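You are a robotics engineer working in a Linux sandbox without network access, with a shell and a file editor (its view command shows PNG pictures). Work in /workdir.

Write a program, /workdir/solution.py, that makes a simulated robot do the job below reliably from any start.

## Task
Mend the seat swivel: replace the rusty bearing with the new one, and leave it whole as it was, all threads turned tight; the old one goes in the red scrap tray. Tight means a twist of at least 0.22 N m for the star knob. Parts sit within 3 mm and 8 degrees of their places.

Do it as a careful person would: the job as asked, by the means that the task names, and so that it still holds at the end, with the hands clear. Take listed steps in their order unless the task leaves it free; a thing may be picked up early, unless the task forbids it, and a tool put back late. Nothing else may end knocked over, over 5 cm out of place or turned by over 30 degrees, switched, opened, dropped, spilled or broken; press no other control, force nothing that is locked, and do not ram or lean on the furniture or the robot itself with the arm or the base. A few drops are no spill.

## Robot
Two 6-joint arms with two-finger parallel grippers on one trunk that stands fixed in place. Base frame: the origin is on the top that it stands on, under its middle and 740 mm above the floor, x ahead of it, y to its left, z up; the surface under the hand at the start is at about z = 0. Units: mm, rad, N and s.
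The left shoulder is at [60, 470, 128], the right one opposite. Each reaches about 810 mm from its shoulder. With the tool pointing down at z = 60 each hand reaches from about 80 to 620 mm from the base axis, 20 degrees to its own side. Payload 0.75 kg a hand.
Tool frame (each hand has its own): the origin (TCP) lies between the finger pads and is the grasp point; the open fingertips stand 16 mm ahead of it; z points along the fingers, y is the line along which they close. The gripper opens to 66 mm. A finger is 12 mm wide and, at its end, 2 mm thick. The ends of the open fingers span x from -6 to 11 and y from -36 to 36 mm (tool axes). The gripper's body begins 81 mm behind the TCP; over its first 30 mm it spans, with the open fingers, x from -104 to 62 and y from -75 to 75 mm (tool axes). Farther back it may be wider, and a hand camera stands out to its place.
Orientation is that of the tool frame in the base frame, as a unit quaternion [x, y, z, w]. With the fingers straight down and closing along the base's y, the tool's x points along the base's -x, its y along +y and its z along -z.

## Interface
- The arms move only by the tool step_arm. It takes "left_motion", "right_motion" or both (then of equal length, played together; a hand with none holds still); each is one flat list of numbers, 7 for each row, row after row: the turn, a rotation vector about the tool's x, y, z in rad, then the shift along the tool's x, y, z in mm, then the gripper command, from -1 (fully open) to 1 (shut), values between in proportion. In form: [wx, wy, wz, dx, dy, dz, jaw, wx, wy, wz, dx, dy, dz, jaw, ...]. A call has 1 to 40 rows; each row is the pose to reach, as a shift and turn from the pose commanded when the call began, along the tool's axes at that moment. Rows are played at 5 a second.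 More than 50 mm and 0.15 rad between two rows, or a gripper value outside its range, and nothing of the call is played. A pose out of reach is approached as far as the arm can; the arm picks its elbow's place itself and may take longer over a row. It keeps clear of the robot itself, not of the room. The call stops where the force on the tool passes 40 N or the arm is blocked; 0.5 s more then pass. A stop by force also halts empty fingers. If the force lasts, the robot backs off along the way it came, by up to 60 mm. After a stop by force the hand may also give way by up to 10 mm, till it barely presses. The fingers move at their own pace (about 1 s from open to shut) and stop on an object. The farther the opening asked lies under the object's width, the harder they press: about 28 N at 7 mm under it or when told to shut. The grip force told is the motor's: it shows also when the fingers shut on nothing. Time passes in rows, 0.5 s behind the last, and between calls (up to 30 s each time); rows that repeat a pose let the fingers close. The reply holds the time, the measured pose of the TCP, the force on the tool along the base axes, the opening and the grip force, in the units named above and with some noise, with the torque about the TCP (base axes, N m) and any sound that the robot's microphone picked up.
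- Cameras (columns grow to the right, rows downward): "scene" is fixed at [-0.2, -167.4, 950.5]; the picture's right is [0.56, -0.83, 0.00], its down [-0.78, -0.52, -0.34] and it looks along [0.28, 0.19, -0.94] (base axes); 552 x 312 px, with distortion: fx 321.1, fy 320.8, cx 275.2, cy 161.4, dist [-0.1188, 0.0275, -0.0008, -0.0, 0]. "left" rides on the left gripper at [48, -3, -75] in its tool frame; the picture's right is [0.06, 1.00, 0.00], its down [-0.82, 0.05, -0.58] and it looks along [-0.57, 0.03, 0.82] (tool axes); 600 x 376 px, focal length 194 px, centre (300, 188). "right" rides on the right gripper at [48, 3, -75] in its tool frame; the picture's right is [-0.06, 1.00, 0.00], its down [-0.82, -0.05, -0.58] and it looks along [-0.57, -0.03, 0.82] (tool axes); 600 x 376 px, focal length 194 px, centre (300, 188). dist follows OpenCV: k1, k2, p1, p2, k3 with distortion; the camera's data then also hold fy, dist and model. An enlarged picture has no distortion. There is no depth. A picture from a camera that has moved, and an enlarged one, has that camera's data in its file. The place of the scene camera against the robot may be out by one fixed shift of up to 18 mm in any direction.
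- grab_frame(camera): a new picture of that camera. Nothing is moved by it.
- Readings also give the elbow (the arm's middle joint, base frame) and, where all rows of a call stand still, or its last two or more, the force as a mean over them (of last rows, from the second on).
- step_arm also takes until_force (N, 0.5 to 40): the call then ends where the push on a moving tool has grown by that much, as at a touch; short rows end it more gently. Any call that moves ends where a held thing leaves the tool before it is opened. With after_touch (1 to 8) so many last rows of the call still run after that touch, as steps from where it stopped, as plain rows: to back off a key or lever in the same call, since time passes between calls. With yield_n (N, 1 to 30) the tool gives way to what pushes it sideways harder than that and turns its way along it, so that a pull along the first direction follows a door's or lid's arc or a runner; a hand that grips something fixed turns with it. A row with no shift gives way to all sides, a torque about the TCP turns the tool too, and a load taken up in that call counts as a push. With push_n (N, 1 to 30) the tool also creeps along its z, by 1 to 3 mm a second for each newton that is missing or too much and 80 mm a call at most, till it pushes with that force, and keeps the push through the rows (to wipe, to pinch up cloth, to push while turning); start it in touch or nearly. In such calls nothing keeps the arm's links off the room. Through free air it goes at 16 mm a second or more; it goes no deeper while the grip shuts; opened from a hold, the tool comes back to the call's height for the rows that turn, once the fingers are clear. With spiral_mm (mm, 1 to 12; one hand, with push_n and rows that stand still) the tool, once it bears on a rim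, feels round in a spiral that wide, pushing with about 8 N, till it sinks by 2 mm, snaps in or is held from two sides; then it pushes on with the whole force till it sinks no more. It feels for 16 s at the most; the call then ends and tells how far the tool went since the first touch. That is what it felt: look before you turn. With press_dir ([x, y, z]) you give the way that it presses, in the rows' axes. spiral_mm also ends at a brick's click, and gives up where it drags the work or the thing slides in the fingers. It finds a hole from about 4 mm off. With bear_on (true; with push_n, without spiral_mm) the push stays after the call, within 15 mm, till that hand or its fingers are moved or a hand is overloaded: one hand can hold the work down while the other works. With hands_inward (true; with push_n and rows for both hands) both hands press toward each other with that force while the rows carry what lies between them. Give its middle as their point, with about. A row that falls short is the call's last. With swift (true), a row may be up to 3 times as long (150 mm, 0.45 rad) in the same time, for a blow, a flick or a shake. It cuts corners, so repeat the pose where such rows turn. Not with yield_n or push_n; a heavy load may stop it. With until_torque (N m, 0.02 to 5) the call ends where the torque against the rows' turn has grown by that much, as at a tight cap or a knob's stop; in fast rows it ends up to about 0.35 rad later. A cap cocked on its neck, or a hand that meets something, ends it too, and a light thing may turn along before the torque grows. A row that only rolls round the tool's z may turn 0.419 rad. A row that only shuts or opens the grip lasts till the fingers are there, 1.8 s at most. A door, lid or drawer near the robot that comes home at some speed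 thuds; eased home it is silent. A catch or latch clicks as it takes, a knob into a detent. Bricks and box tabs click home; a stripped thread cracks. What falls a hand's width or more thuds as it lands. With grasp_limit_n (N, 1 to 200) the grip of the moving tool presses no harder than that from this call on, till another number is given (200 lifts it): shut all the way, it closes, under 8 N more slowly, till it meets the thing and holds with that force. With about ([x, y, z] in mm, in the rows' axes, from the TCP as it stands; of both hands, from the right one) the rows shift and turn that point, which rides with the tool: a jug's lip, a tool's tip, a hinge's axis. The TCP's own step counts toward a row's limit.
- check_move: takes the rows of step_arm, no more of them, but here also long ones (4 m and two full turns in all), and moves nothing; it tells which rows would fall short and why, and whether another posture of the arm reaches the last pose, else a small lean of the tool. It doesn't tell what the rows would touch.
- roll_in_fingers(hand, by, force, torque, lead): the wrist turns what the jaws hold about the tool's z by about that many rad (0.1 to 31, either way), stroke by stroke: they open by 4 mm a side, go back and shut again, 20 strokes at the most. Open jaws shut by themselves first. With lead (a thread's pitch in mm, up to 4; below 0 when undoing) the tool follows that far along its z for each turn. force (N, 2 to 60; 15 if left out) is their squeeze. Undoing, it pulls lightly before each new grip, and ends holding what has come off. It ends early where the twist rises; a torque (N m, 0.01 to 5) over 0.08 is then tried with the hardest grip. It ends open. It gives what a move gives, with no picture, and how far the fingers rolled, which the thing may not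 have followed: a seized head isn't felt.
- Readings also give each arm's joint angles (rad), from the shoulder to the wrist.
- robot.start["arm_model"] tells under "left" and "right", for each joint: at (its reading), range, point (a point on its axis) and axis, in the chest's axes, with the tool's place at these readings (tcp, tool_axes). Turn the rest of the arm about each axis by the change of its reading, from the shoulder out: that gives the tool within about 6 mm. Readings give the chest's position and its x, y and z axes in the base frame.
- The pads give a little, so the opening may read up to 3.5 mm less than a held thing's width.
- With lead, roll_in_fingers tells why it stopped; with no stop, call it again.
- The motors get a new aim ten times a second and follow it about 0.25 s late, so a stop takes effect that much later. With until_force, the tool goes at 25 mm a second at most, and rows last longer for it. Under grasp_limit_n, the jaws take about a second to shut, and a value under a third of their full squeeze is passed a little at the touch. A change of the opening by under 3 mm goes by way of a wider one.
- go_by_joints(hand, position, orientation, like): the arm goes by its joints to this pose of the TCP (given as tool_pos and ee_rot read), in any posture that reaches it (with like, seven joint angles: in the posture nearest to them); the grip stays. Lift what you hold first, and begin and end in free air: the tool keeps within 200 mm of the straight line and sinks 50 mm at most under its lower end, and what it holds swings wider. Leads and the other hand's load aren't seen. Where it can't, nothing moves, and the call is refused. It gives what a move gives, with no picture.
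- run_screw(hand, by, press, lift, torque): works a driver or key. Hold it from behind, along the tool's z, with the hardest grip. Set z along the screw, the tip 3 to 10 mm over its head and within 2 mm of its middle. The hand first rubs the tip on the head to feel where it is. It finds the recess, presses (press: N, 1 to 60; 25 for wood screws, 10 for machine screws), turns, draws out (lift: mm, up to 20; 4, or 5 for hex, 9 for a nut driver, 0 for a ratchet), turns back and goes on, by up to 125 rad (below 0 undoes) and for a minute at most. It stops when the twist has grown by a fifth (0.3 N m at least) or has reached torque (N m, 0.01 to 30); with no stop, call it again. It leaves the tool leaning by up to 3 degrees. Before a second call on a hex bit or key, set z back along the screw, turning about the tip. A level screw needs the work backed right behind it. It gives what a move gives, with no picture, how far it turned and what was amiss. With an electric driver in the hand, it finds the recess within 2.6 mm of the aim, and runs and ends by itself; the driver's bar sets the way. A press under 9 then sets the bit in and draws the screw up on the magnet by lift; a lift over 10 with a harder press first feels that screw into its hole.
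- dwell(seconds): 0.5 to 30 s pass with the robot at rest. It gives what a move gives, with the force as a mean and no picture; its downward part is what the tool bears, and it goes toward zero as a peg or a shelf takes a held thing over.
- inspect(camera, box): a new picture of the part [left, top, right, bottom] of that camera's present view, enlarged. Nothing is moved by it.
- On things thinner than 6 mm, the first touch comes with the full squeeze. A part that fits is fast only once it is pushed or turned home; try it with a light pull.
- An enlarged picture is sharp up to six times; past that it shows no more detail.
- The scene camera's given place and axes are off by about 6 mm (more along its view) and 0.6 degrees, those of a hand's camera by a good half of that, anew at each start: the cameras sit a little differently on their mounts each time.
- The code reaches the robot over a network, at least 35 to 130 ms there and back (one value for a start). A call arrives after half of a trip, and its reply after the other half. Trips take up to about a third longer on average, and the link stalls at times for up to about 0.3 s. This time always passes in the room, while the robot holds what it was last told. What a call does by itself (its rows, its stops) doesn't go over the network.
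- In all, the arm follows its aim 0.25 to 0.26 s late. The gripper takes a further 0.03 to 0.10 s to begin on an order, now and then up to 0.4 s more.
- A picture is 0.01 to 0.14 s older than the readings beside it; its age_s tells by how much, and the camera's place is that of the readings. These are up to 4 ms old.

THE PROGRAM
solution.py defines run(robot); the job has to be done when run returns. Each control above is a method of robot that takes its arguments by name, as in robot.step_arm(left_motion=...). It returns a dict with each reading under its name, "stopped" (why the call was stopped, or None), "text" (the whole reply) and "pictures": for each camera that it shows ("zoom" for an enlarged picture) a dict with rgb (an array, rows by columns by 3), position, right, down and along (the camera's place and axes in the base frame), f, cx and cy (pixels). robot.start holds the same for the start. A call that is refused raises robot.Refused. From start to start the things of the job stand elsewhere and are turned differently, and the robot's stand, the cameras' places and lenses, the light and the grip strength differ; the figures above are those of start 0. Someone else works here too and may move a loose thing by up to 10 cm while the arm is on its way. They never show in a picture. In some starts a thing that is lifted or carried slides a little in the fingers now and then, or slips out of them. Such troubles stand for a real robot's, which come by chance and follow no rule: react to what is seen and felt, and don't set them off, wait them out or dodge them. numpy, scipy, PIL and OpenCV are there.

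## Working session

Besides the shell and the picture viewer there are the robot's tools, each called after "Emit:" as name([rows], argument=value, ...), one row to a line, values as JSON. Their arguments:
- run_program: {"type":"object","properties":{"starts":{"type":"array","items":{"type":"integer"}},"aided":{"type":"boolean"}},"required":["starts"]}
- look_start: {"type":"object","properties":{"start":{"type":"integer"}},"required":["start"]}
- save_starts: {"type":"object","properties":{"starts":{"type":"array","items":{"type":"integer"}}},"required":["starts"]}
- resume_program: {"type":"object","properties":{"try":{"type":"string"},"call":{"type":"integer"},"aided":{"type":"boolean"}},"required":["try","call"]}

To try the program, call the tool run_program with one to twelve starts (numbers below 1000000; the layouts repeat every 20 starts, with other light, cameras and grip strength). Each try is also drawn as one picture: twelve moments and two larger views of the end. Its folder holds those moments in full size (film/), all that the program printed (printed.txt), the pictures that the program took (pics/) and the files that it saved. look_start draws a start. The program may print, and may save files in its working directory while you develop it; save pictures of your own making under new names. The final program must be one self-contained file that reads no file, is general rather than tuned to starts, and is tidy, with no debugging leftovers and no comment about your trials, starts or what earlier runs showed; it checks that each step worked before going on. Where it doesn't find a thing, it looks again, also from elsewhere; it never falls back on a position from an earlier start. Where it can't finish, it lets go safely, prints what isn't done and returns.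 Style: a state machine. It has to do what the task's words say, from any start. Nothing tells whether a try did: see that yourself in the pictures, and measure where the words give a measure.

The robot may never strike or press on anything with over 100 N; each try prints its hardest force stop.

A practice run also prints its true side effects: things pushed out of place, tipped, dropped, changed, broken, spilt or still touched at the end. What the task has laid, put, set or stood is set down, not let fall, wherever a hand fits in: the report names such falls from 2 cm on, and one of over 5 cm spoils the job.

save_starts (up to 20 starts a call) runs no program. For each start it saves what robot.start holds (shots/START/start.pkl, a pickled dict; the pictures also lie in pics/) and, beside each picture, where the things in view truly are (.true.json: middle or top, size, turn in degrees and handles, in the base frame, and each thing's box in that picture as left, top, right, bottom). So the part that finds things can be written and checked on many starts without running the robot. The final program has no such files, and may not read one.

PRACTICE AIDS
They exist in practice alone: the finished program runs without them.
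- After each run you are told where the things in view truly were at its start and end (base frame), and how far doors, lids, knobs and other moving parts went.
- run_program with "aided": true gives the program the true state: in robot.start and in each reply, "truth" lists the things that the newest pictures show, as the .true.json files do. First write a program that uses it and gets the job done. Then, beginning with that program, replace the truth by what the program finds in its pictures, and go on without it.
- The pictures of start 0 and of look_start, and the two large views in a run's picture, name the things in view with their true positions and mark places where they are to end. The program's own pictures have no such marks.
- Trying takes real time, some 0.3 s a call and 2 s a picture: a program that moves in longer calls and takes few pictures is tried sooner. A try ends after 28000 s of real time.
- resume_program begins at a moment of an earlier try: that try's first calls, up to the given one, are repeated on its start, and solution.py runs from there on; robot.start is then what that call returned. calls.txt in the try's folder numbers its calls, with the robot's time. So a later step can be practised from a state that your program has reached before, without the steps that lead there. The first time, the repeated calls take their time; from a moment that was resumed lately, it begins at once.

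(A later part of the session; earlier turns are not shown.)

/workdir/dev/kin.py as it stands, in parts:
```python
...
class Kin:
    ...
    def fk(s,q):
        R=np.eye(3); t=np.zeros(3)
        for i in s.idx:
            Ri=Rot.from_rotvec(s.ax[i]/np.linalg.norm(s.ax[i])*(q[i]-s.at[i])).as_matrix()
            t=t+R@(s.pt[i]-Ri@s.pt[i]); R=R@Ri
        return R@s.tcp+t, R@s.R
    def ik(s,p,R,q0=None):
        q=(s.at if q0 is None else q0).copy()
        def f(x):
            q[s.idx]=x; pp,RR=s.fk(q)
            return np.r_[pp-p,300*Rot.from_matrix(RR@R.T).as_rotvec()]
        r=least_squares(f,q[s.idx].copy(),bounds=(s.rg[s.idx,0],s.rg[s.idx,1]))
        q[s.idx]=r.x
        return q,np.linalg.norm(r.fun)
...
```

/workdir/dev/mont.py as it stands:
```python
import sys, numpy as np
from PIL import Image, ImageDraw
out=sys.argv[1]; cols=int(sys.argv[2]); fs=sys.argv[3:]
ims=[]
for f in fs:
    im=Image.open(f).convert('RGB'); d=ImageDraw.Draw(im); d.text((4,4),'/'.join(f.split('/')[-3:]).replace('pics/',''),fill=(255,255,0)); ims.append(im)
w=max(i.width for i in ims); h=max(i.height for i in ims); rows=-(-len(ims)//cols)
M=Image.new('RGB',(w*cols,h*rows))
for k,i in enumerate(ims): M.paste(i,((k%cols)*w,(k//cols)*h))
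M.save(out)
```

```bash
cd /workdir; ls runs/003_start0 runs/003_start0/pics | grep -v json | tr '\n' ' '; head -50 runs/003_start0/printed.txt | cut -c1-170; python3 -c "
import pickle
l=pickle.load(open('runs/003_start0/log.pkl','rb'))
for e in l:
  for t in e[2]['text'].split('\n'):
    if 'reach' in t or 'stop' in t: print(t)
"; python3 dev/mont.py v/a.png 3 $(ls runs/003_start0/pics/*zoom.png | head -12)
```

```text
runs/003_start0: calls.txt film film.png log.pkl pics printed.txt solution.py  runs/003_start0/pics: 000_left.png 000_right.png 000_scene.png 003_right.png 004_zoom.png 007_right.png 008_zoom.png 009_right.png 010_zoom.png 012_right.png 013_zoom.png 016_right.png 017_zoom.png 049_right.png 050_zoom.png 069_right.png 070_zoom.png 072_right.png 073_zoom.png 075_right.png 076_zoom.png 077_right.png 078_zoom.png 080_right.png 081_zoom.png 082_right.png 083_zoom.png 085_right.png 086_zoom.png 088_right.png 089_zoom.png 091_zoom.png 094_zoom.png 096_zoom.png 098_zoom.png 101_zoom.png left cmd [200. 250. 280.] err [ 0.1 -0.6  0.5] [0.11 0.11 0.11] F [ 2.2 -5.1  4.5] T [0.23 0.12 0.03] w 65.9 t 1.8 None []
right cmd [317.03 -61.77 200.  ] err [ 0.17 -1.03 -0.3 ] [-0.31  0.09 -0.16] F [ -7.1 -11.3  -5. ] T [ 0.19 -0.16 -0.02] w 65.9 t 4.5 None []
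right cmd [349. -11. 170.] err [0.1 0.  2.2] [-0.31  0.09 -0.16] F [ -9.8 -16.3  -5.5] T [ 0.18 -0.17  0.01] w 65.9 t 6.2 None []
right cmd [349. -11. 170.] err [ 0.5  0.5 -2.7] [-0.46  0.23  0.11] F [5.7 9.3 4.2] T [-0.13  0.16  0.02] w 65.9 t 9.1 None []
right cmd [349. -11. 170.] err [ 0.6  1.2 -3. ] [-0.45  0.15 -0.19] F [5.  6.2 2.9] T [-0.12  0.18 -0.03] w 65.9 t 13.6 None []
right cmd [349. -11. 170.] err [ 0.5  0.4 -3.7] [-0.62  0.18  0.19] F [ -7.1 -11.5  -5.7] T [ 0.26 -0.04  0.02] w 65.9 t 16.5 None []
right cmd [349. -11. 168.] err [ 0.6  0.6 -1.6] [-0.62  0.18  0.19] F [3.1 5.1 2.9] T [-0.18  0.19  0.03] w 65.9 t 17.3 None []
right cmd [349. -11. 166.] err [ 1.2  1.1 -1.6] [-0.57  0.08  0.19] F [1.9 2.3 1.8] T [-0.11  0.15  0.03] w 65.9 t 18.0 None []
right cmd [349. -11. 164.] err [ 1.1  0.9 -4.6] [-0.78  0.22  0.19] F [ 8.  12.   3.4] T [-0.16  0.16  0.03] w 65.9 t 18.8 None []
right cmd [349. -11. 162.] err [ 1.   1.  -9.1] [-1.14  0.41  0.19] F [ 9.3 16.6  4.6] T [-0.12  0.16  0.02] w 65.9 t 19.6 None []
right cmd [349. -11. 160.] err [  1.    0.6 -10.9] [-1.26  0.62  0.19] F [ 8.1 13.7  2.2] T [-0.11  0.13  0.06] w 65.9 t 20.4 None []
right cmd [349. -11. 158.] err [ 1.1  0.8 -8.7] [-1.26  0.62  0.19] F [ 6.4 10.7  2.3] T [-0.18  0.19  0.02] w 65.9 t 21.1 None []
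right cmd [349. -11. 160.] err [  1.    0.7 -10.6] [-1.26  0.62  0.19] F [-1.5 -3.6 -5.2] T [ 0.23 -0.05  0.06] w 65.9 t 21.9 None []
right cmd [349. -11. 162.] err [ 0.8  0.7 -8. ] [-1.04  0.47  0.19] F [-4.2 -7.1 -4.5] T [ 0.23 -0.05  0.05] w 65.9 t 22.7 None []
right cmd [349. -11. 164.] err [ 0.7  0.4 -6.7] [-0.99  0.37  0.19] F [-4.8 -7.2 -5.2] T [ 0.23 -0.07  0.05] w 65.9 t 23.4 None []
right cmd [349. -11. 166.] err [ 0.4 -0.2 -7.5] [-1.04  0.47  0.19] F [-5.6 -6.1 -6. ] T [ 0.23 -0.01  0.01] w 65.9 t 24.2 None []
right cmd [349. -11. 168.] err [ 0.3 -0.1 -6.2] [-0.93  0.27  0.19] F [-6.1 -8.6 -5.8] T [ 0.22 -0.07  0.02] w 65.9 t 24.9 None []
right cmd [349. -11. 170.] err [ 0.4  0.4 -3.2] [-0.62  0.18  0.19] F [ -7.  -12.7  -5.3] T [ 0.26 -0.07  0.01] w 65.9 t 25.7 None []
right cmd [349. -11. 172.] err [0.3 0.  0.8] [-0.26 -0.01  0.19] F [ -9.8 -15.3  -5.6] T [ 0.2  -0.07  0.02] w 65.9 t 26.4 None []
right cmd [349. -11. 174.] err [0.3 0.4 0.7] [-0.26 -0.01  0.19] F [ -9.8 -14.6  -5.9] T [ 0.21 -0.04  0.03] w 65.9 t 27.2 None []
right cmd [347.73 -10.2  174.  ] err [1.17 0.   0.7 ] [-0.26 -0.01  0.09] F [-2.8 -4.2 -0.8] T [0.02 0.07 0.02] w 65.9 t 27.9 None []
right cmd [346.46  -9.4  174.  ] err [1.14 0.2  0.5 ] [-0.26 -0.01  0.09] F [ -8.9 -14.9  -5.1] T [ 0.16 -0.03  0.02] w 65.9 t 28.7 None []
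right cmd [345.19  -8.6  174.  ] err [ 1.01 -0.1   1.  ] [-0.26 -0.01  0.09] F [-4.8 -8.4 -2. ] T [0.   0.05 0.04] w 65.9 t 29.6 None []
right cmd [343.92  -7.8  174.  ] err [ 1.98 -0.7   0.9 ] [-0.26 -0.01  0.09] F [-2.5 -4.2  0. ] T [-0.05  0.1   0.04] w 65.9 t 30.4 None []
right cmd [342.65  -7.   174.  ] err [ 2.15 -0.7   1.1 ] [-0.26 -0.01  0.09] F [ -8.4 -15.3  -5.3] T [ 0.17 -0.04  0.  ] w 65.9 t 31.1 None []
right cmd [343.92  -7.8  174.  ] err [0.88 0.2  1.  ] [-0.26 -0.01  0.09] F [ -9.7 -15.5  -6.7] T [ 0.21 -0.08  0.03] w 65.9 t 31.9 None []
right cmd [345.19  -8.6  174.  ] err [-0.29  1.1   1.  ] [-0.26 -0.01  0.09] F [-4.2 -6.9 -2.2] T [0.   0.06 0.02] w 65.9 t 32.6 None []
right cmd [346.46  -9.4  174.  ] err [-0.46  1.5   0.6 ] [-0.26 -0.01  0.09] F [-5.8 -9.  -2.2] T [ 0.11 -0.01  0.  ] w 65.9 t 33.4 None []
right cmd [347.73 -10.2  174.  ] err [-1.23  2.    0.7 ] [-0.26 -0.01  0.09] F [ -6.8 -10.7  -3.9] T [ 0.1   0.   -0.05] w 65.9 t 34.2 None []
right cmd [349. -11. 174.] err [-0.9  1.5  0.6] [-0.26 -0.01  0.09] F [-0.6 -1.   0.6] T [-0.12  0.11  0.01] w 65.9 t 34.9 None []
right cmd [350.27 -11.8  174.  ] err [-0.67  1.5   0.5 ] [-0.26 -0.01  0.09] F [-0.8 -1.2  2.4] T [-0.04  0.15  0.03] w 65.9 t 35.7 None []
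right cmd [351.54 -12.6  174.  ] err [-1.44  2.    0.5 ] [-0.26 -0.01  0.09] F [ -6.7 -11.7  -3.8] T [0.11 0.02 0.02] w 65.9 t 36.4 None []
right cmd [348.2  -12.27 174.  ] err [ 1.8   1.17 -6.7 ] [-0.83  0.33  0.09] F [ 9.2 14.   4.5] T [-0.14  0.15  0.06] w 65.9 t 37.3 None []
right cmd [347.4  -13.54 174.  ] err [ 2.    1.94 -8.7 ] [-1.15  0.41  0.09] F [10.4 16.   5. ] T [-0.21  0.15 -0.01] w 65.9 t 38.0 None []
right cmd [346.6  -14.81 174.  ] err [  2.2    2.21 -11.5 ] [-1.51  0.61  0.09] F [12.5 19.5  5.5] T [-0.17  0.18  0.01] w 65.9 t 38.8 None []
right cmd [345.8  -16.08 174.  ] err [  2.2    1.88 -12.2 ] [-1.51  0.61  0.09] F [12.2 19.7  5.1] T [-0.16  0.13  0.01] w 65.9 t 39.5 None []
right cmd [345.   -17.35 174.  ] err [  2.1    1.75 -12.2 ] [-1.51  0.61  0.09] F [12.7 19.9  4.6] T [-0.17  0.16  0.03] w 65.9 t 40.3 None []
right cmd [344.2  -18.62 174.  ] err [  1.7    1.52 -11.9 ] [-1.51  0.61  0.09] F [12.6 19.5  4.5] T [-0.19  0.18  0.04] w 65.9 t 41.0 None []
right cmd [343.41 -19.89 174.  ] err [  1.59   1.49 -11.7 ] [-1.51  0.61  0.09] F [11.4 19.7  4.1] T [-0.16  0.17  0.02] w 65.9 t 41.8 None []
right cmd [344.2  -18.62 174.  ] err [  0.8    0.32 -10.6 ] [-1.46  0.5   0.09] F [-1.8 -3.2 -5. ] T [ 0.18 -0.08  0.01] w 65.9 t 42.5 None []
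right cmd [345.   -17.35 174.  ] err [ 0.6  -0.15 -6.3 ] [-0.93  0.27  0.09] F [-5.5 -7.9 -4.6] T [ 0.25 -0.11 -0.02] w 65.9 t 43.3 None []
right cmd [345.8  -16.08 174.  ] err [ 0.4  -0.62  1.1 ] [-0.3  -0.17  0.09] F [ -9.4 -15.1  -4.8] T [ 0.21 -0.07  0.04] w 65.9 t 44.0 None []
right cmd [346.6  -14.81 174.  ] err [ 0.6  -0.59  0.9 ] [-0.3  -0.17  0.09] F [ -8.9 -15.1  -5.7] T [ 0.21 -0.1  -0.02] w 65.9 t 44.8 None []
right cmd [347.4  -13.54 174.  ] err [ 0.1  -0.56  0.9 ] [-0.3  -0.17  0.09] F [ -9.  -15.4  -5.3] T [ 0.22 -0.11  0.04] w 65.9 t 45.6 None []
right cmd [348.2  -12.27 174.  ] err [ 0.8  -0.03  0.8 ] [-0.36 -0.07  0.09] F [ -9.7 -15.6  -6.2] T [ 0.21 -0.09  0.04] w 65.9 t 46.3 None []
right cmd [349. -11. 174.] err [0.7 0.1 0.7] [-0.3  -0.17  0.09] F [ -9.6 -15.9  -6.2] T [ 0.18 -0.04  0.04] w 65.9 t 47.1 None []
time: 52.6
left_tool_pos: [199.6, 251.5, 279.8]
left_ee_rot: [-0.001, 1.0, -0.001, 0.001]
left_contact_force: [1.0, -1.0, -0.2]
right hand out of reach, approached as far as the arm can: row 1 (row 1: the arm can't take that pose from this posture; short by 13.0 mm and 0.105 rad)
```

View /workdir/v/a.png

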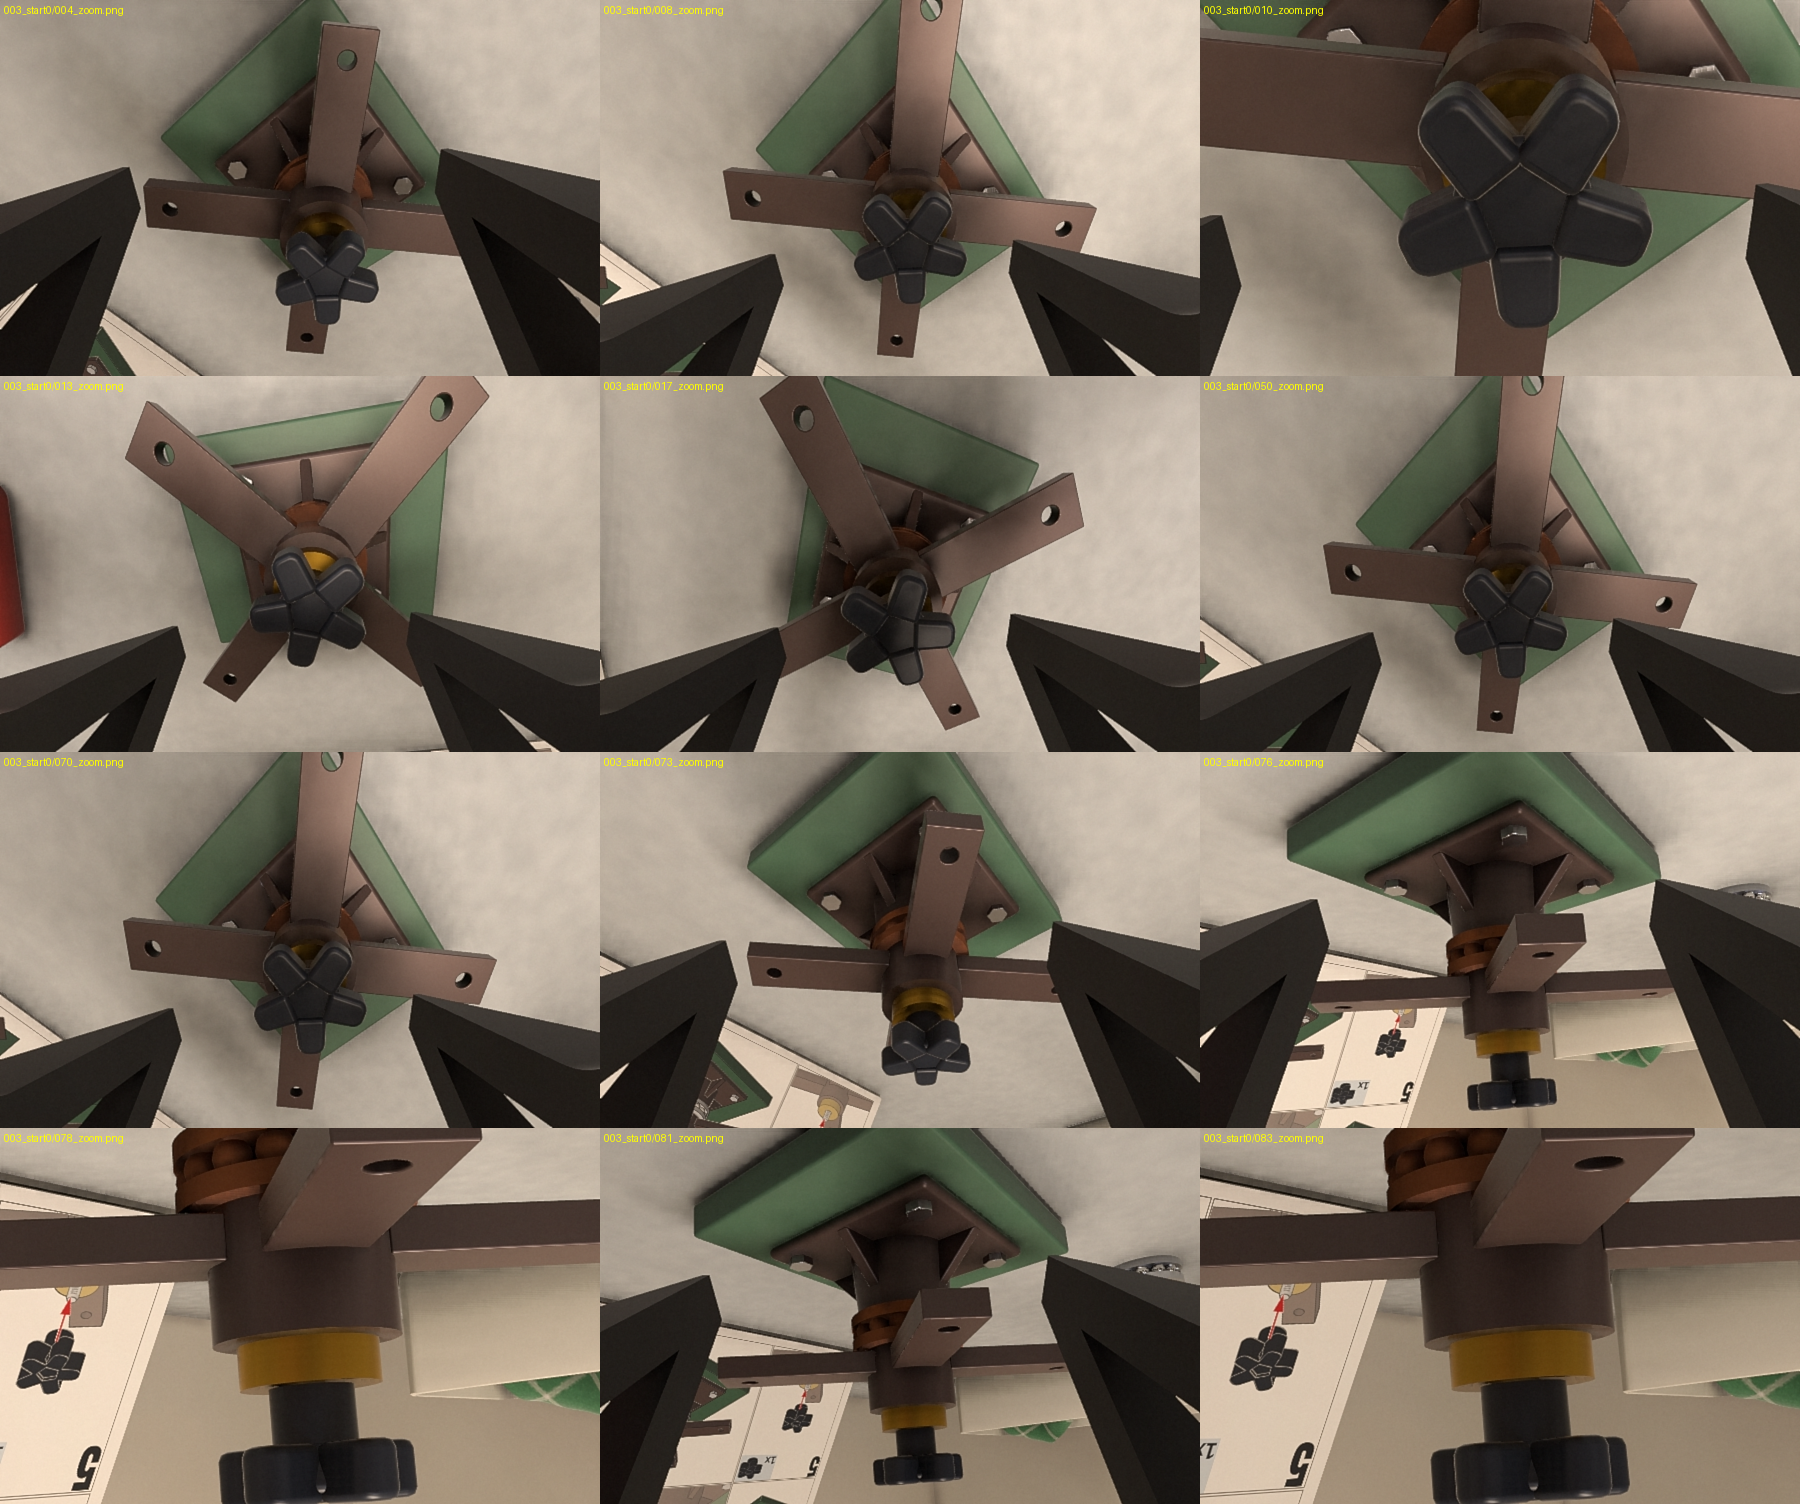

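```bash
cd /workdir; cat > dev/an1.py <<'EOF'
import sys; sys.path.insert(0,'dev')
from kin import *
s=pickle.load(open('shots/0/start.pkl','rb'))
k=Kin(s['arm_model']['right'])
l=pickle.load(open('runs/003_start0/log.pkl','rb'))
q=k.at; qp=None
np.set_printoptions(precision=1)
for cp,cR,r in l[:49]:
    qm=np.array(r['right_joint angles'])
    q,e=k.ik(cp,cR,qm)
    p,R=k.fk(qm)
    print('dq',((q-qp)[k.idx]*1000 if qp is not None else 0),'err',(qm-q)[k.idx]*1000,'fk',p-r['right_tool_pos'])
    qp=q
for i in range(0,20,4):
    s=pickle.load(open(f'shots/{i}/start.pkl','rb'))
    k2=Kin(s['arm_model']['right']); print(k2.fk(k.at)[0], s['right_contact_force'])
EOF
python3 dev/an1.py
```

```text
dq 0 err [ 0.1  0.9 -1.2 -2.   4.8  2.7] fk [-0.2  0.2  0.2]
dq [  -0.   309.7 -436.7   -0.   127.    -0. ] err [  0.1  15.1 -35.5  -2.   25.9   0.8] fk [ 0.3 -0.  -0. ]
dq [  -0.2    0.2   -0.4    0.7   -0.2 1008.9] err [  0.2  16.9 -21.1  -2.6  14.1  -1.1] fk [ 0.2 -0.1 -0.3]
dq [    0.2    -0.9     1.7    -1.3    -0.7 -2017.8] err [  0.   15.8 -20.8  -1.3   9.8   2.7] fk [ 0.4 -0.1  0.5]
dq [  -0.     0.7   -1.3    0.7    0.9 1009. ] err [  0.1  15.1 -16.5  -3.    9.9  -4.2] fk [0.4 0.  0.3]
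dq [-0.  -3.5 13.3  0.  -9.8 -0. ] err [  0.1  18.6 -29.7  -3.   19.6  -4.2] fk [ 0.3 -0.2  0.2]
dq [-0.  -3.2 12.8  0.  -9.5 -0. ] err [  0.1  21.8 -36.5  -3.   22.2  -4.2] fk [ 0.  -0.2  0.5]
dq [-0.  -3.  12.3  0.  -9.3 -0. ] err [  0.1  26.8 -33.8  -3.   21.5  -4.2] fk [ 0.1  0.  -0. ]
dq [-0.  -2.8 11.9  0.  -9.1 -0. ] err [  0.1  29.6 -22.7  -3.   14.6  -4.2] fk [ 0.1 -0.2 -0.3]
dq [-0.  -2.6 11.5  0.  -8.9 -0. ] err [  0.1  32.2 -22.3  -3.   15.6  -2.2] fk [ 0.  0. -0.]
dq [-0.  -2.4 11.2  0.  -8.8 -0. ] err [  0.1  34.6 -33.4  -3.   22.3  -2.2] fk [ 0.2  0.2 -0.2]
dq [  0.    2.4 -11.2  -0.    8.8   0. ] err [  0.1  30.2 -22.3  -3.   13.6  -2.2] fk [0.2 0.2 0.8]
dq [  0.    2.6 -11.5  -0.    8.9   0. ] err [  0.1  27.6 -24.7  -3.   14.6  -2.2] fk [0.5 0.3 0.3]
dq [  0.    2.8 -11.9  -0.    9.1   0. ] err [  0.1  24.8 -22.8  -3.   16.5  -2.2] fk [ 0.2 -0.  -0.1]
dq [  0.    3.  -12.3  -0.    9.3   0. ] err [  0.1  21.8 -14.5  -3.   12.2  -2.2] fk [ 0.3  0.2 -0.1]
dq [  0.    3.2 -12.8  -0.    9.5   0. ] err [  2.1  18.6 -11.7  -3.    9.6  -2.2] fk [-0.6  0.7 -0.5]
dq [  0.    3.5 -13.3  -0.    9.8   0. ] err [  2.1  13.1 -14.5  -3.    9.9  -2.2] fk [-0.6  0.3  0.3]
dq [  0.    3.8 -13.8  -0.   10.    0. ] err [  2.1  11.4 -24.7  -3.   15.8  -2.2] fk [-0.5  0.8  0.2]
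dq [  0.    4.1 -14.4  -0.   10.3   0. ] err [  2.1  12.3 -28.2  -3.   17.5  -2.2] fk [-0.4  0.5  0.8]
dq [ 2.8  0.  -0.   0.   0.   2.8] err [ -0.7  14.3 -28.2  -3.   17.5  -4. ] fk [ 0.   0.1 -0.2]
dq [ 2.8  0.1 -0.1  0.   0.   2.8] err [ -0.5  14.2 -29.1  -3.   17.4  -2.8] fk [0.  0.1 0.3]
dq [ 2.8  0.1 -0.2  0.   0.1  2.8] err [  0.8  14.1 -30.9  -3.   21.3  -4.5] fk [-0.7  0.3  0.3]
dq [ 2.8  0.1 -0.2  0.   0.1  2.8] err [ -2.   14.  -30.7  -3.   21.2  -5.3] fk [-0.4  0.1  0.4]
dq [ 2.8  0.2 -0.3  0.   0.1  2.8] err [ -3.8  13.8 -30.4  -3.   21.1  -6.1] fk [ 0.2 -0.4  0.2]
dq [-2.8 -0.2  0.3 -0.  -0.1 -2.8] err [ -1.   16.  -32.7  -3.   21.2  -3.3] fk [ 0.4 -0.2 -0.2]
dq [-2.8 -0.1  0.2 -0.  -0.1 -2.8] err [  1.8  16.1 -32.9  -3.   21.3  -0.5] fk [ 0.3 -0.3 -0.2]
dq [-2.8 -0.1  0.2 -0.  -0.1 -2.8] err [  3.5  16.2 -35.1  -5.   21.4   0.2] fk [ 0.1 -0.2  0.8]
dq [-2.8 -0.1  0.1 -0.  -0.  -2.8] err [  6.3  18.3 -35.2  -5.   21.5   1. ] fk [-0.3  0.2 -0.4]
dq [-2.8 -0.   0.  -0.  -0.  -2.8] err [  5.1  18.3 -35.2  -5.   21.5   2.8] fk [-0.1  0.3 -0.3]
dq [-2.8  0.  -0.  -0.   0.  -2.8] err [  4.8  18.3 -35.2  -4.9  21.5   1.5] fk [-0.2  0.2 -0.2]
dq [-2.8  0.1 -0.1 -0.   0.  -2.8] err [  5.6  18.2 -35.1  -4.9  21.4   3.3] fk [ 0.2 -0.  -0.2]
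dq [  5.5 -12.8  23.8   0.  -11.    5.5] err [  0.1  32.  -35.9  -5.   20.4  -2.2] fk [ 0.1  0.  -0.2]
dq [  0.  -12.1  22.3   0.  -10.2   0. ] err [  0.1  44.1 -53.2  -5.   30.6  -2.2] fk [ 0.3 -0.   0.4]
dq [  0.  -11.5  21.2   0.   -9.7   0. ] err [  0.1  48.7 -49.4  -5.   29.3  -2.2] fk [ 0.1 -0.2 -0.3]
dq [  0.  -11.1  20.2   0.   -9.2   0. ] err [  0.1  44.8 -41.7  -5.   24.4  -2.2] fk [ 0.1 -0.   0.3]
dq [  0.  -10.7  19.4   0.   -8.7   0. ] err [  0.1  42.4 -37.   -5.   23.2  -2.2] fk [-0.  -0.2  0.4]
dq [  0.  -10.3  18.6   0.   -8.3   0. ] err [  0.1  39.7 -31.7  -5.   19.5  -2.2] fk [ 0.3 -0.   0. ]
dq [  0. -10.  18.   0.  -8.   0.] err [  0.1  38.6 -29.6  -5.   18.5  -2.3] fk [ 0.4 -0.1 -0.2]
dq [ -0.  10. -18.  -0.   8.  -0.] err [  0.1  26.7 -13.7  -5.   12.5  -2.2] fk [ 0.3 -0.3  0.4]
dq [ -0.   10.3 -18.6  -0.    8.3  -0. ] err [ 0.1 16.4 -9.  -5.   9.2 -2.2] fk [ 0.3 -0.2  0.2]
dq [ -0.   10.7 -19.4  -0.    8.7  -0. ] err [  0.1   5.8 -15.7  -5.   14.4  -2.2] fk [ 0.2 -0.2  0.4]
dq [ -0.   11.1 -20.2  -0.    9.2  -0. ] err [  0.1   7.7 -14.4  -5.   12.3  -2.2] fk [ 0.1 -0.  -0.8]
dq [ -0.   11.5 -21.2  -0.    9.7  -0. ] err [  0.1   4.1 -11.2  -5.   10.6  -2.2] fk [ 0.5 -0.3  0.2]
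dq [ -0.   12.1 -22.3  -0.   10.2  -0. ] err [  0.1  15.  -28.9  -5.   20.4  -2.2] fk [ 0.2 -0.1 -0.5]
dq [ -0.   12.8 -23.7  -0.   10.9  -0. ] err [  0.1  12.3 -28.2  -5.   17.5  -2.2] fk [ 0.4 -0.   0.9]
dq [   0.1 -803.2 1195.2   -0.  -792.     0.1] err [  2.   23.5 -10.5  -1.9   1.5  -1.3] fk [0.  0.3 0.1]
dq [   0.1 -117.2  625.1   -0.7 -907.9    0.7] err [ -0.    9.7 -10.6   3.7   0.4 -10. ] fk [-0.1  0.1  0.2]
dq [ 571.   608.9 -851.  -841.7 1179.3 1885.5] err [ -564.   -599.2   840.4   676.5 -1176.9 -1700.6] fk [ 0.3 -0.1  0.3]
dq [-181.9  -72.  -436.9  547.6  316.4 -506.5] err [ -379.1  -471.2   635.3   284.9  -409.3 -1356. ] fk [-0.1 -0.2  0.1]
[ 300.2 -186.   284.3] [-0.9, 1.0, -0.2]
[ 300.2 -186.   284.2] [-0.6, 0.3, 0.7]
[ 300.2 -186.   284.3] [-0.4, 0.8, 0.8]
[ 300.2 -186.   284.3] [1.5, 0.6, 0.6]
[ 300.2 -186.   284.2] [-0.2, -0.8, 0.1]
```

```bash
cd /workdir; cat > dev/vis0.py <<'EOF'
import numpy as np, cv2, json, pickle, glob
from scipy.spatial.transform import Rotation as Rot
from scipy.optimize import least_squares
np.set_printoptions(precision=2, suppress=True, linewidth=200)
def load(f):
    c=json.load(open(f.replace('.png','.json'))); c['rgb']=cv2.imread(f)[:,:,::-1].copy(); return c
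def camRt(c):
    R=np.array([c['right'],c['down'],c['along']],float); R=Rot.from_matrix(R).as_matrix()
    return R,-R@np.array(c['position'],float)
def proj(c,R,t,P):
    Q=P@R.T+t
    return np.stack([c['cx']+c['f']*Q[...,0]/Q[...,2],c['cy']+c['f']*Q[...,1]/Q[...,2]],-1)
def big(f,box,k,out,grid=10):
    im=cv2.imread(f)[box[1]:box[3],box[0]:box[2]]
    im=(255*(im/255.)**0.7).astype(np.uint8)
    im=cv2.resize(im,None,fx=k,fy=k,interpolation=cv2.INTER_CUBIC)
    cv2.imwrite(out,im)
EOF
python3 -c "
import sys; sys.path.insert(0,'dev')
from vis0 import *
big('runs/003_start0/pics/076_zoom.png',[60,0,480,376],2.2,'v/b1.png')
big('runs/003_start0/pics/073_zoom.png',[100,0,520,376],2.2,'v/b2.png')
cv2.imwrite('v/a.png',np.hstack([cv2.imread('v/b1.png'),cv2.imread('v/b2.png')]))
"; cat runs/003_start0/pics/076_zoom.json runs/003_start0/pics/075_right.json;  python3 dev/mont.py v/b.png 3 $(ls runs/003_start0/pics/*zoom.png | tail -6)
```

```text
{"position": [221.2, -207.5, 127.1], "right": [-0.8243, 0.5649, 0.0385], "down": [0.1207, 0.1089, 0.9867], "along": [0.5532, 0.818, -0.1579], "f": 502.8, "cx": 294.8, "cy": 250.1, "age_s": 0.052}{"position": [221.2, -207.5, 127.1], "right": [-0.8244, 0.5647, 0.0382], "down": [0.1204, 0.109, 0.9867], "along": [0.553, 0.8181, -0.1579], "f": 194.4, "cx": 300.0, "cy": 188.0, "age_s": 0.036}
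```

View /workdir/v/a.png

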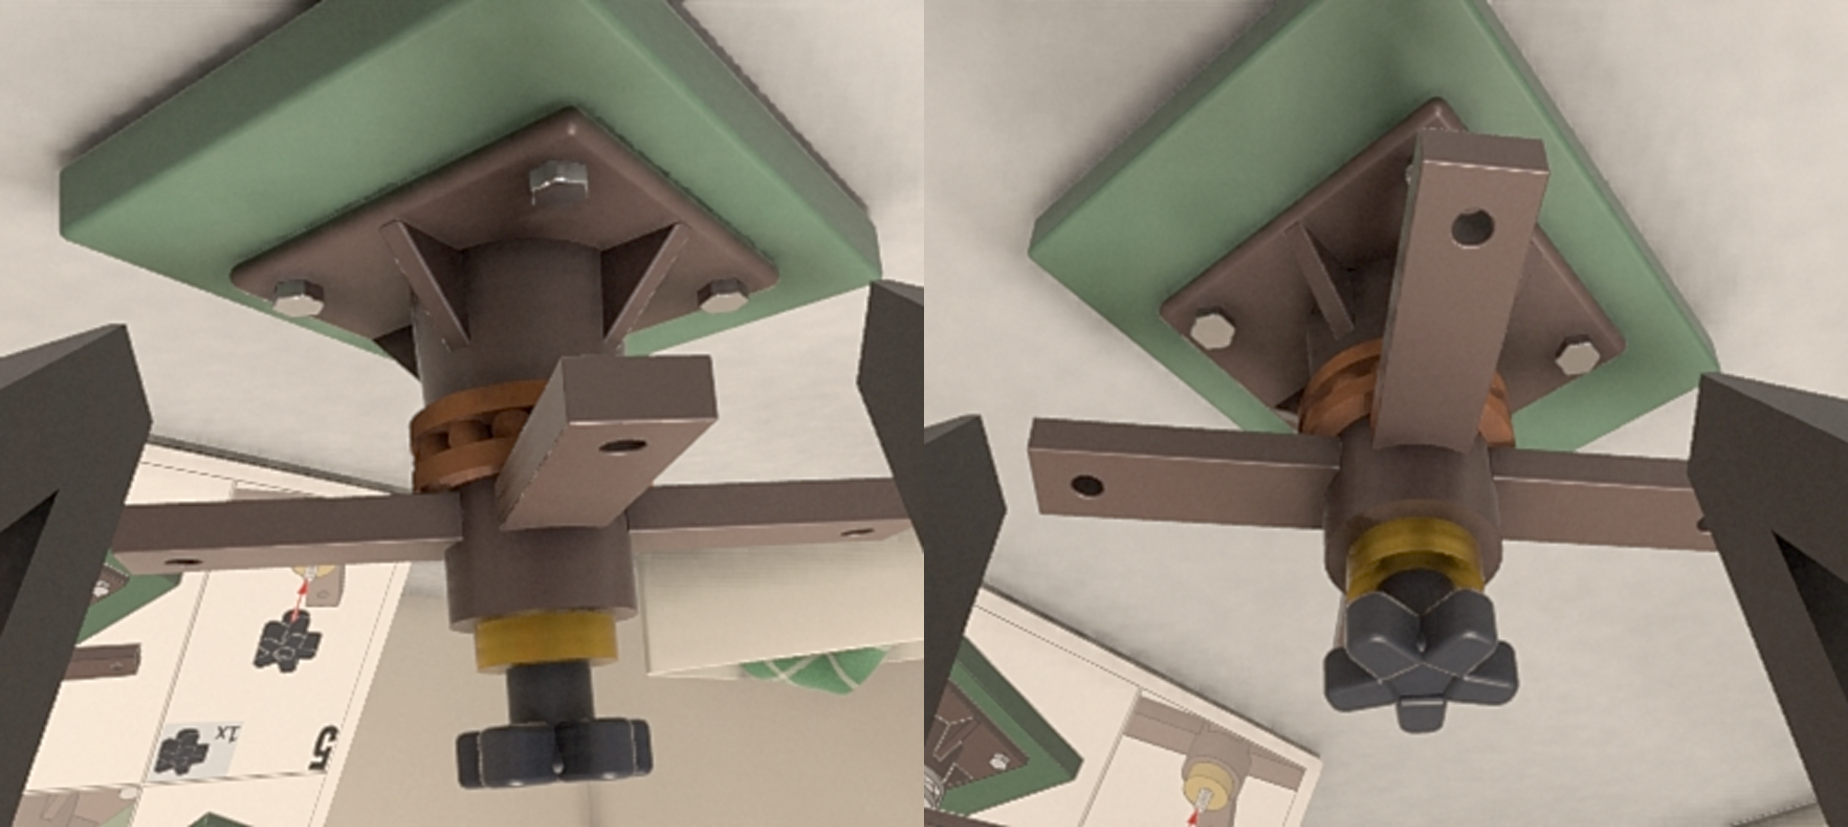

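View /workdir/v/b.png

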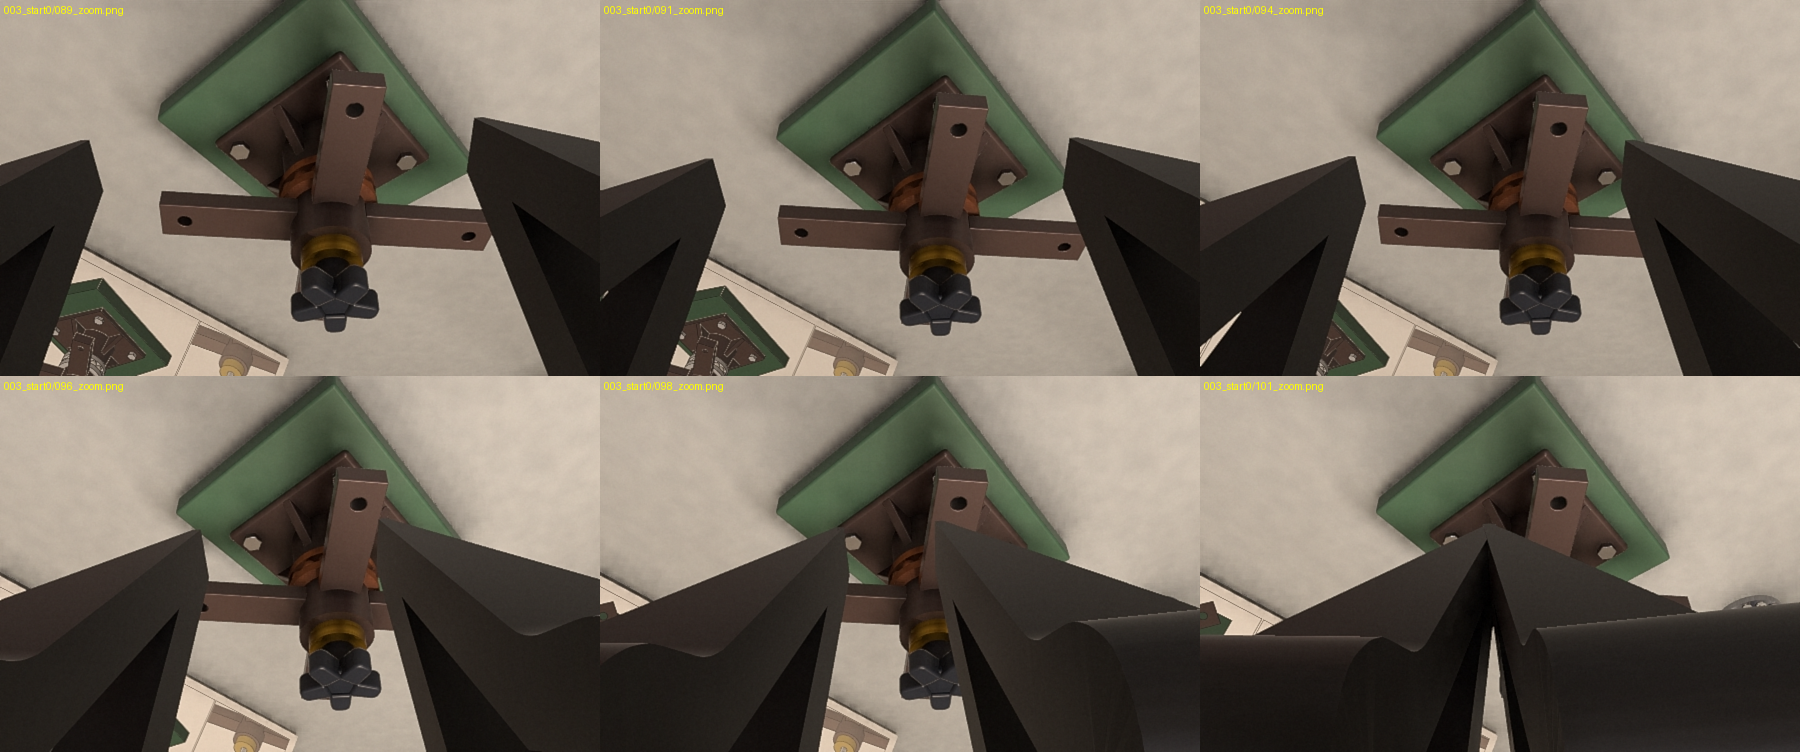

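```bash
cd /workdir; cat > dev/geo1.py <<'EOF'
import sys; sys.path.insert(0,'dev')
from vis0 import *
D='runs/003_start0/pics/'
def a(x,y): return (60+(x+.5)/2.2-.5,(y+.5)/2.2-.5)
def b(x,y): return (100+(x-924+.5)/2.2-.5,(y+.5)/2.2-.5)
s=np.sqrt(.5)
def arm(k,r,w,z):
    an=np.radians(45+90*k); return [r*np.cos(an)-w*np.sin(an), r*np.sin(an)+w*np.cos(an), z]
obs={'076':[(lambda p:[60,-75,0],a(60,172)),(lambda p:[60,-75,p['h']],a(59,236)),(lambda p:[-60,75,p['h']],a(883,273)),
 (lambda p:[-p['bo'],-p['bo'],p['bz']],a(558,195)),(lambda p:[p['bo'],-p['bo'],p['bz']],a(297,306)),(lambda p:[-p['bo'],p['bo'],p['bz']],a(722,304)),
 (lambda p:[p['b'],-p['b'],p['fz']],a(232,280)),(lambda p:[-p['b'],p['b'],p['fz']],a(778,280)),
 (lambda p:arm(2,p['L'],p['w'],p['z1']),a(566,421)),(lambda p:arm(2,p['L'],-p['w'],p['z1']),a(718,417)),
 (lambda p:arm(2,p['L'],p['w'],p['z0']),a(562,356)),(lambda p:arm(2,p['L'],-p['w'],p['z0']),a(711,355)),
 (lambda p:arm(2,p['hr'],0,p['z1']),a(622,445)),(lambda p:arm(3,p['hr'],0,p['z1']),a(183,561)),(lambda p:arm(1,p['hr'],0,p['z1']),a(857,531)),
 ],
'073':[(lambda p:[60,-75,0],b(1036,221)),(lambda p:[60,-75,p['h']],b(1028,254)),
 (lambda p:[p['bo'],-p['bo'],p['bz']],b(1212,333)),(lambda p:[-p['bo'],p['bo'],p['bz']],b(1577,357)),
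 (lambda p:[p['b'],-p['b'],p['fz']],b(1158,317)),(lambda p:[-p['b'],p['b'],p['fz']],b(1626,351)),
 (lambda p:arm(2,p['L'],p['w'],p['z1']),b(1424,163)),(lambda p:arm(2,p['L'],-p['w'],p['z1']),b(1549,170)),
 (lambda p:arm(2,p['L'],p['w'],p['z0']),b(1420,131)),(lambda p:arm(2,p['L'],-p['w'],p['z0']),b(1543,139)),
 (lambda p:arm(3,p['L'],-p['w'],p['z1']),b(1029,449)),(lambda p:arm(3,p['L'],p['w'],p['z1']),b(1039,514)),(lambda p:arm(3,p['L'],-p['w'],p['z0']),b(1033,419)),
 (lambda p:arm(2,p['hr'],0,p['z1']),b(1472,228)),(lambda p:arm(3,p['hr'],0,p['z1']),b(1087,486)),(lambda p:[0,0,133],b(1421,667))],
'013':[(lambda p:arm(2,p['hr'],0,p['z1']),(164,77)),(lambda p:arm(1,p['hr'],0,p['z1']),(441,30)),(lambda p:arm(3,p['hr'],0,p['z1']),(230,303)),
 (lambda p:arm(2,p['L'],p['w'],p['z1']),(125,83)),(lambda p:arm(1,p['L'],-p['w'],p['z1']),(489,20)),(lambda p:[60,-75,p['h']],(221,267)),(lambda p:[0,0,133],(308,235))]}
p0=dict(h=14,bo=34,bz=24,b=45,fz=18,L=85,w=11,z0=76,z1=86,hr=72)
cams={k:load(D+k+'_zoom.png') for k in obs}
def unpack(x):
    p=dict(zip(p0,x)); P={}
    for i,k in enumerate(obs):
        R,t=camRt(cams[k]); t=t+R@[349,-11,0]; d=x[len(p0)+6*i:][:6]; dR=Rot.from_rotvec(d[:3]).as_matrix()
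        P[k]=(dR@R,dR@t+d[3:])
    return p,P
def f(x):
    p,P=unpack(x)
    return np.concatenate([proj(cams[k],*P[k],np.array(g(p),float))-uv for k in obs for g,uv in obs[k]])
r=least_squares(f,np.r_[list(p0.values()),np.zeros(18)],loss='soft_l1')
p,P=unpack(r.x); print({k:round(v,1) for k,v in p.items()}); print(r.fun.reshape(-1,2).T)
for k in obs:
    R,t=P[k]; R0,t0=camRt(cams[k]); print(k,-R.T@t+[349,-11,0]-cams[k]['position'],np.degrees(Rot.from_matrix(R.T@R0).as_rotvec()))
pickle.dump(P,open('dev/P1.pkl','wb'))
EOF
python3 dev/geo1.py
```

```text
{'h': np.float64(15.5), 'bo': np.float64(34.4), 'bz': np.float64(27.3), 'b': np.float64(44.5), 'fz': np.float64(21.7), 'L': np.float64(86.0), 'w': np.float64(11.0), 'z0': np.float64(73.5), 'z1': np.float64(82.9), 'hr': np.float64(74.1)}
[[ 0.08  0.56 -0.98  0.16  0.34  0.5  -0.96 -0.05  0.36 -0.12 -0.53 -0.37  0.16  0.12  0.41  0.53  0.21  0.05 -0.57  0.09 -1.28 -0.62  0.28 -0.37 -0.19 -0.74  0.58  0.29  0.2   0.39  0.73  0.36
  -0.44 -0.74  0.23 -0.5   1.11  0.37]
 [-3.03 -0.75  0.73 -0.51  0.64 -0.59  1.88 -0.    0.18  0.    0.64 -0.22 -0.35  0.83 -0.3  -0.97  0.66  0.04  1.09 -0.9  -0.75 -1.41  0.73 -0.87  0.84 -0.15  0.61 -0.4  -0.22  0.11  8.04 -0.06
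   0.05  0.36 -1.49 -0.42  0.19  1.35]]
076 [-3.59  2.31  2.52] [-0.28  3.14 -1.57]
073 [-0.09 -0.31  6.63] [-1.24  1.65 -3.13]
013 [6.3  4.51 4.63] [-2.35  0.89 -4.15]
```

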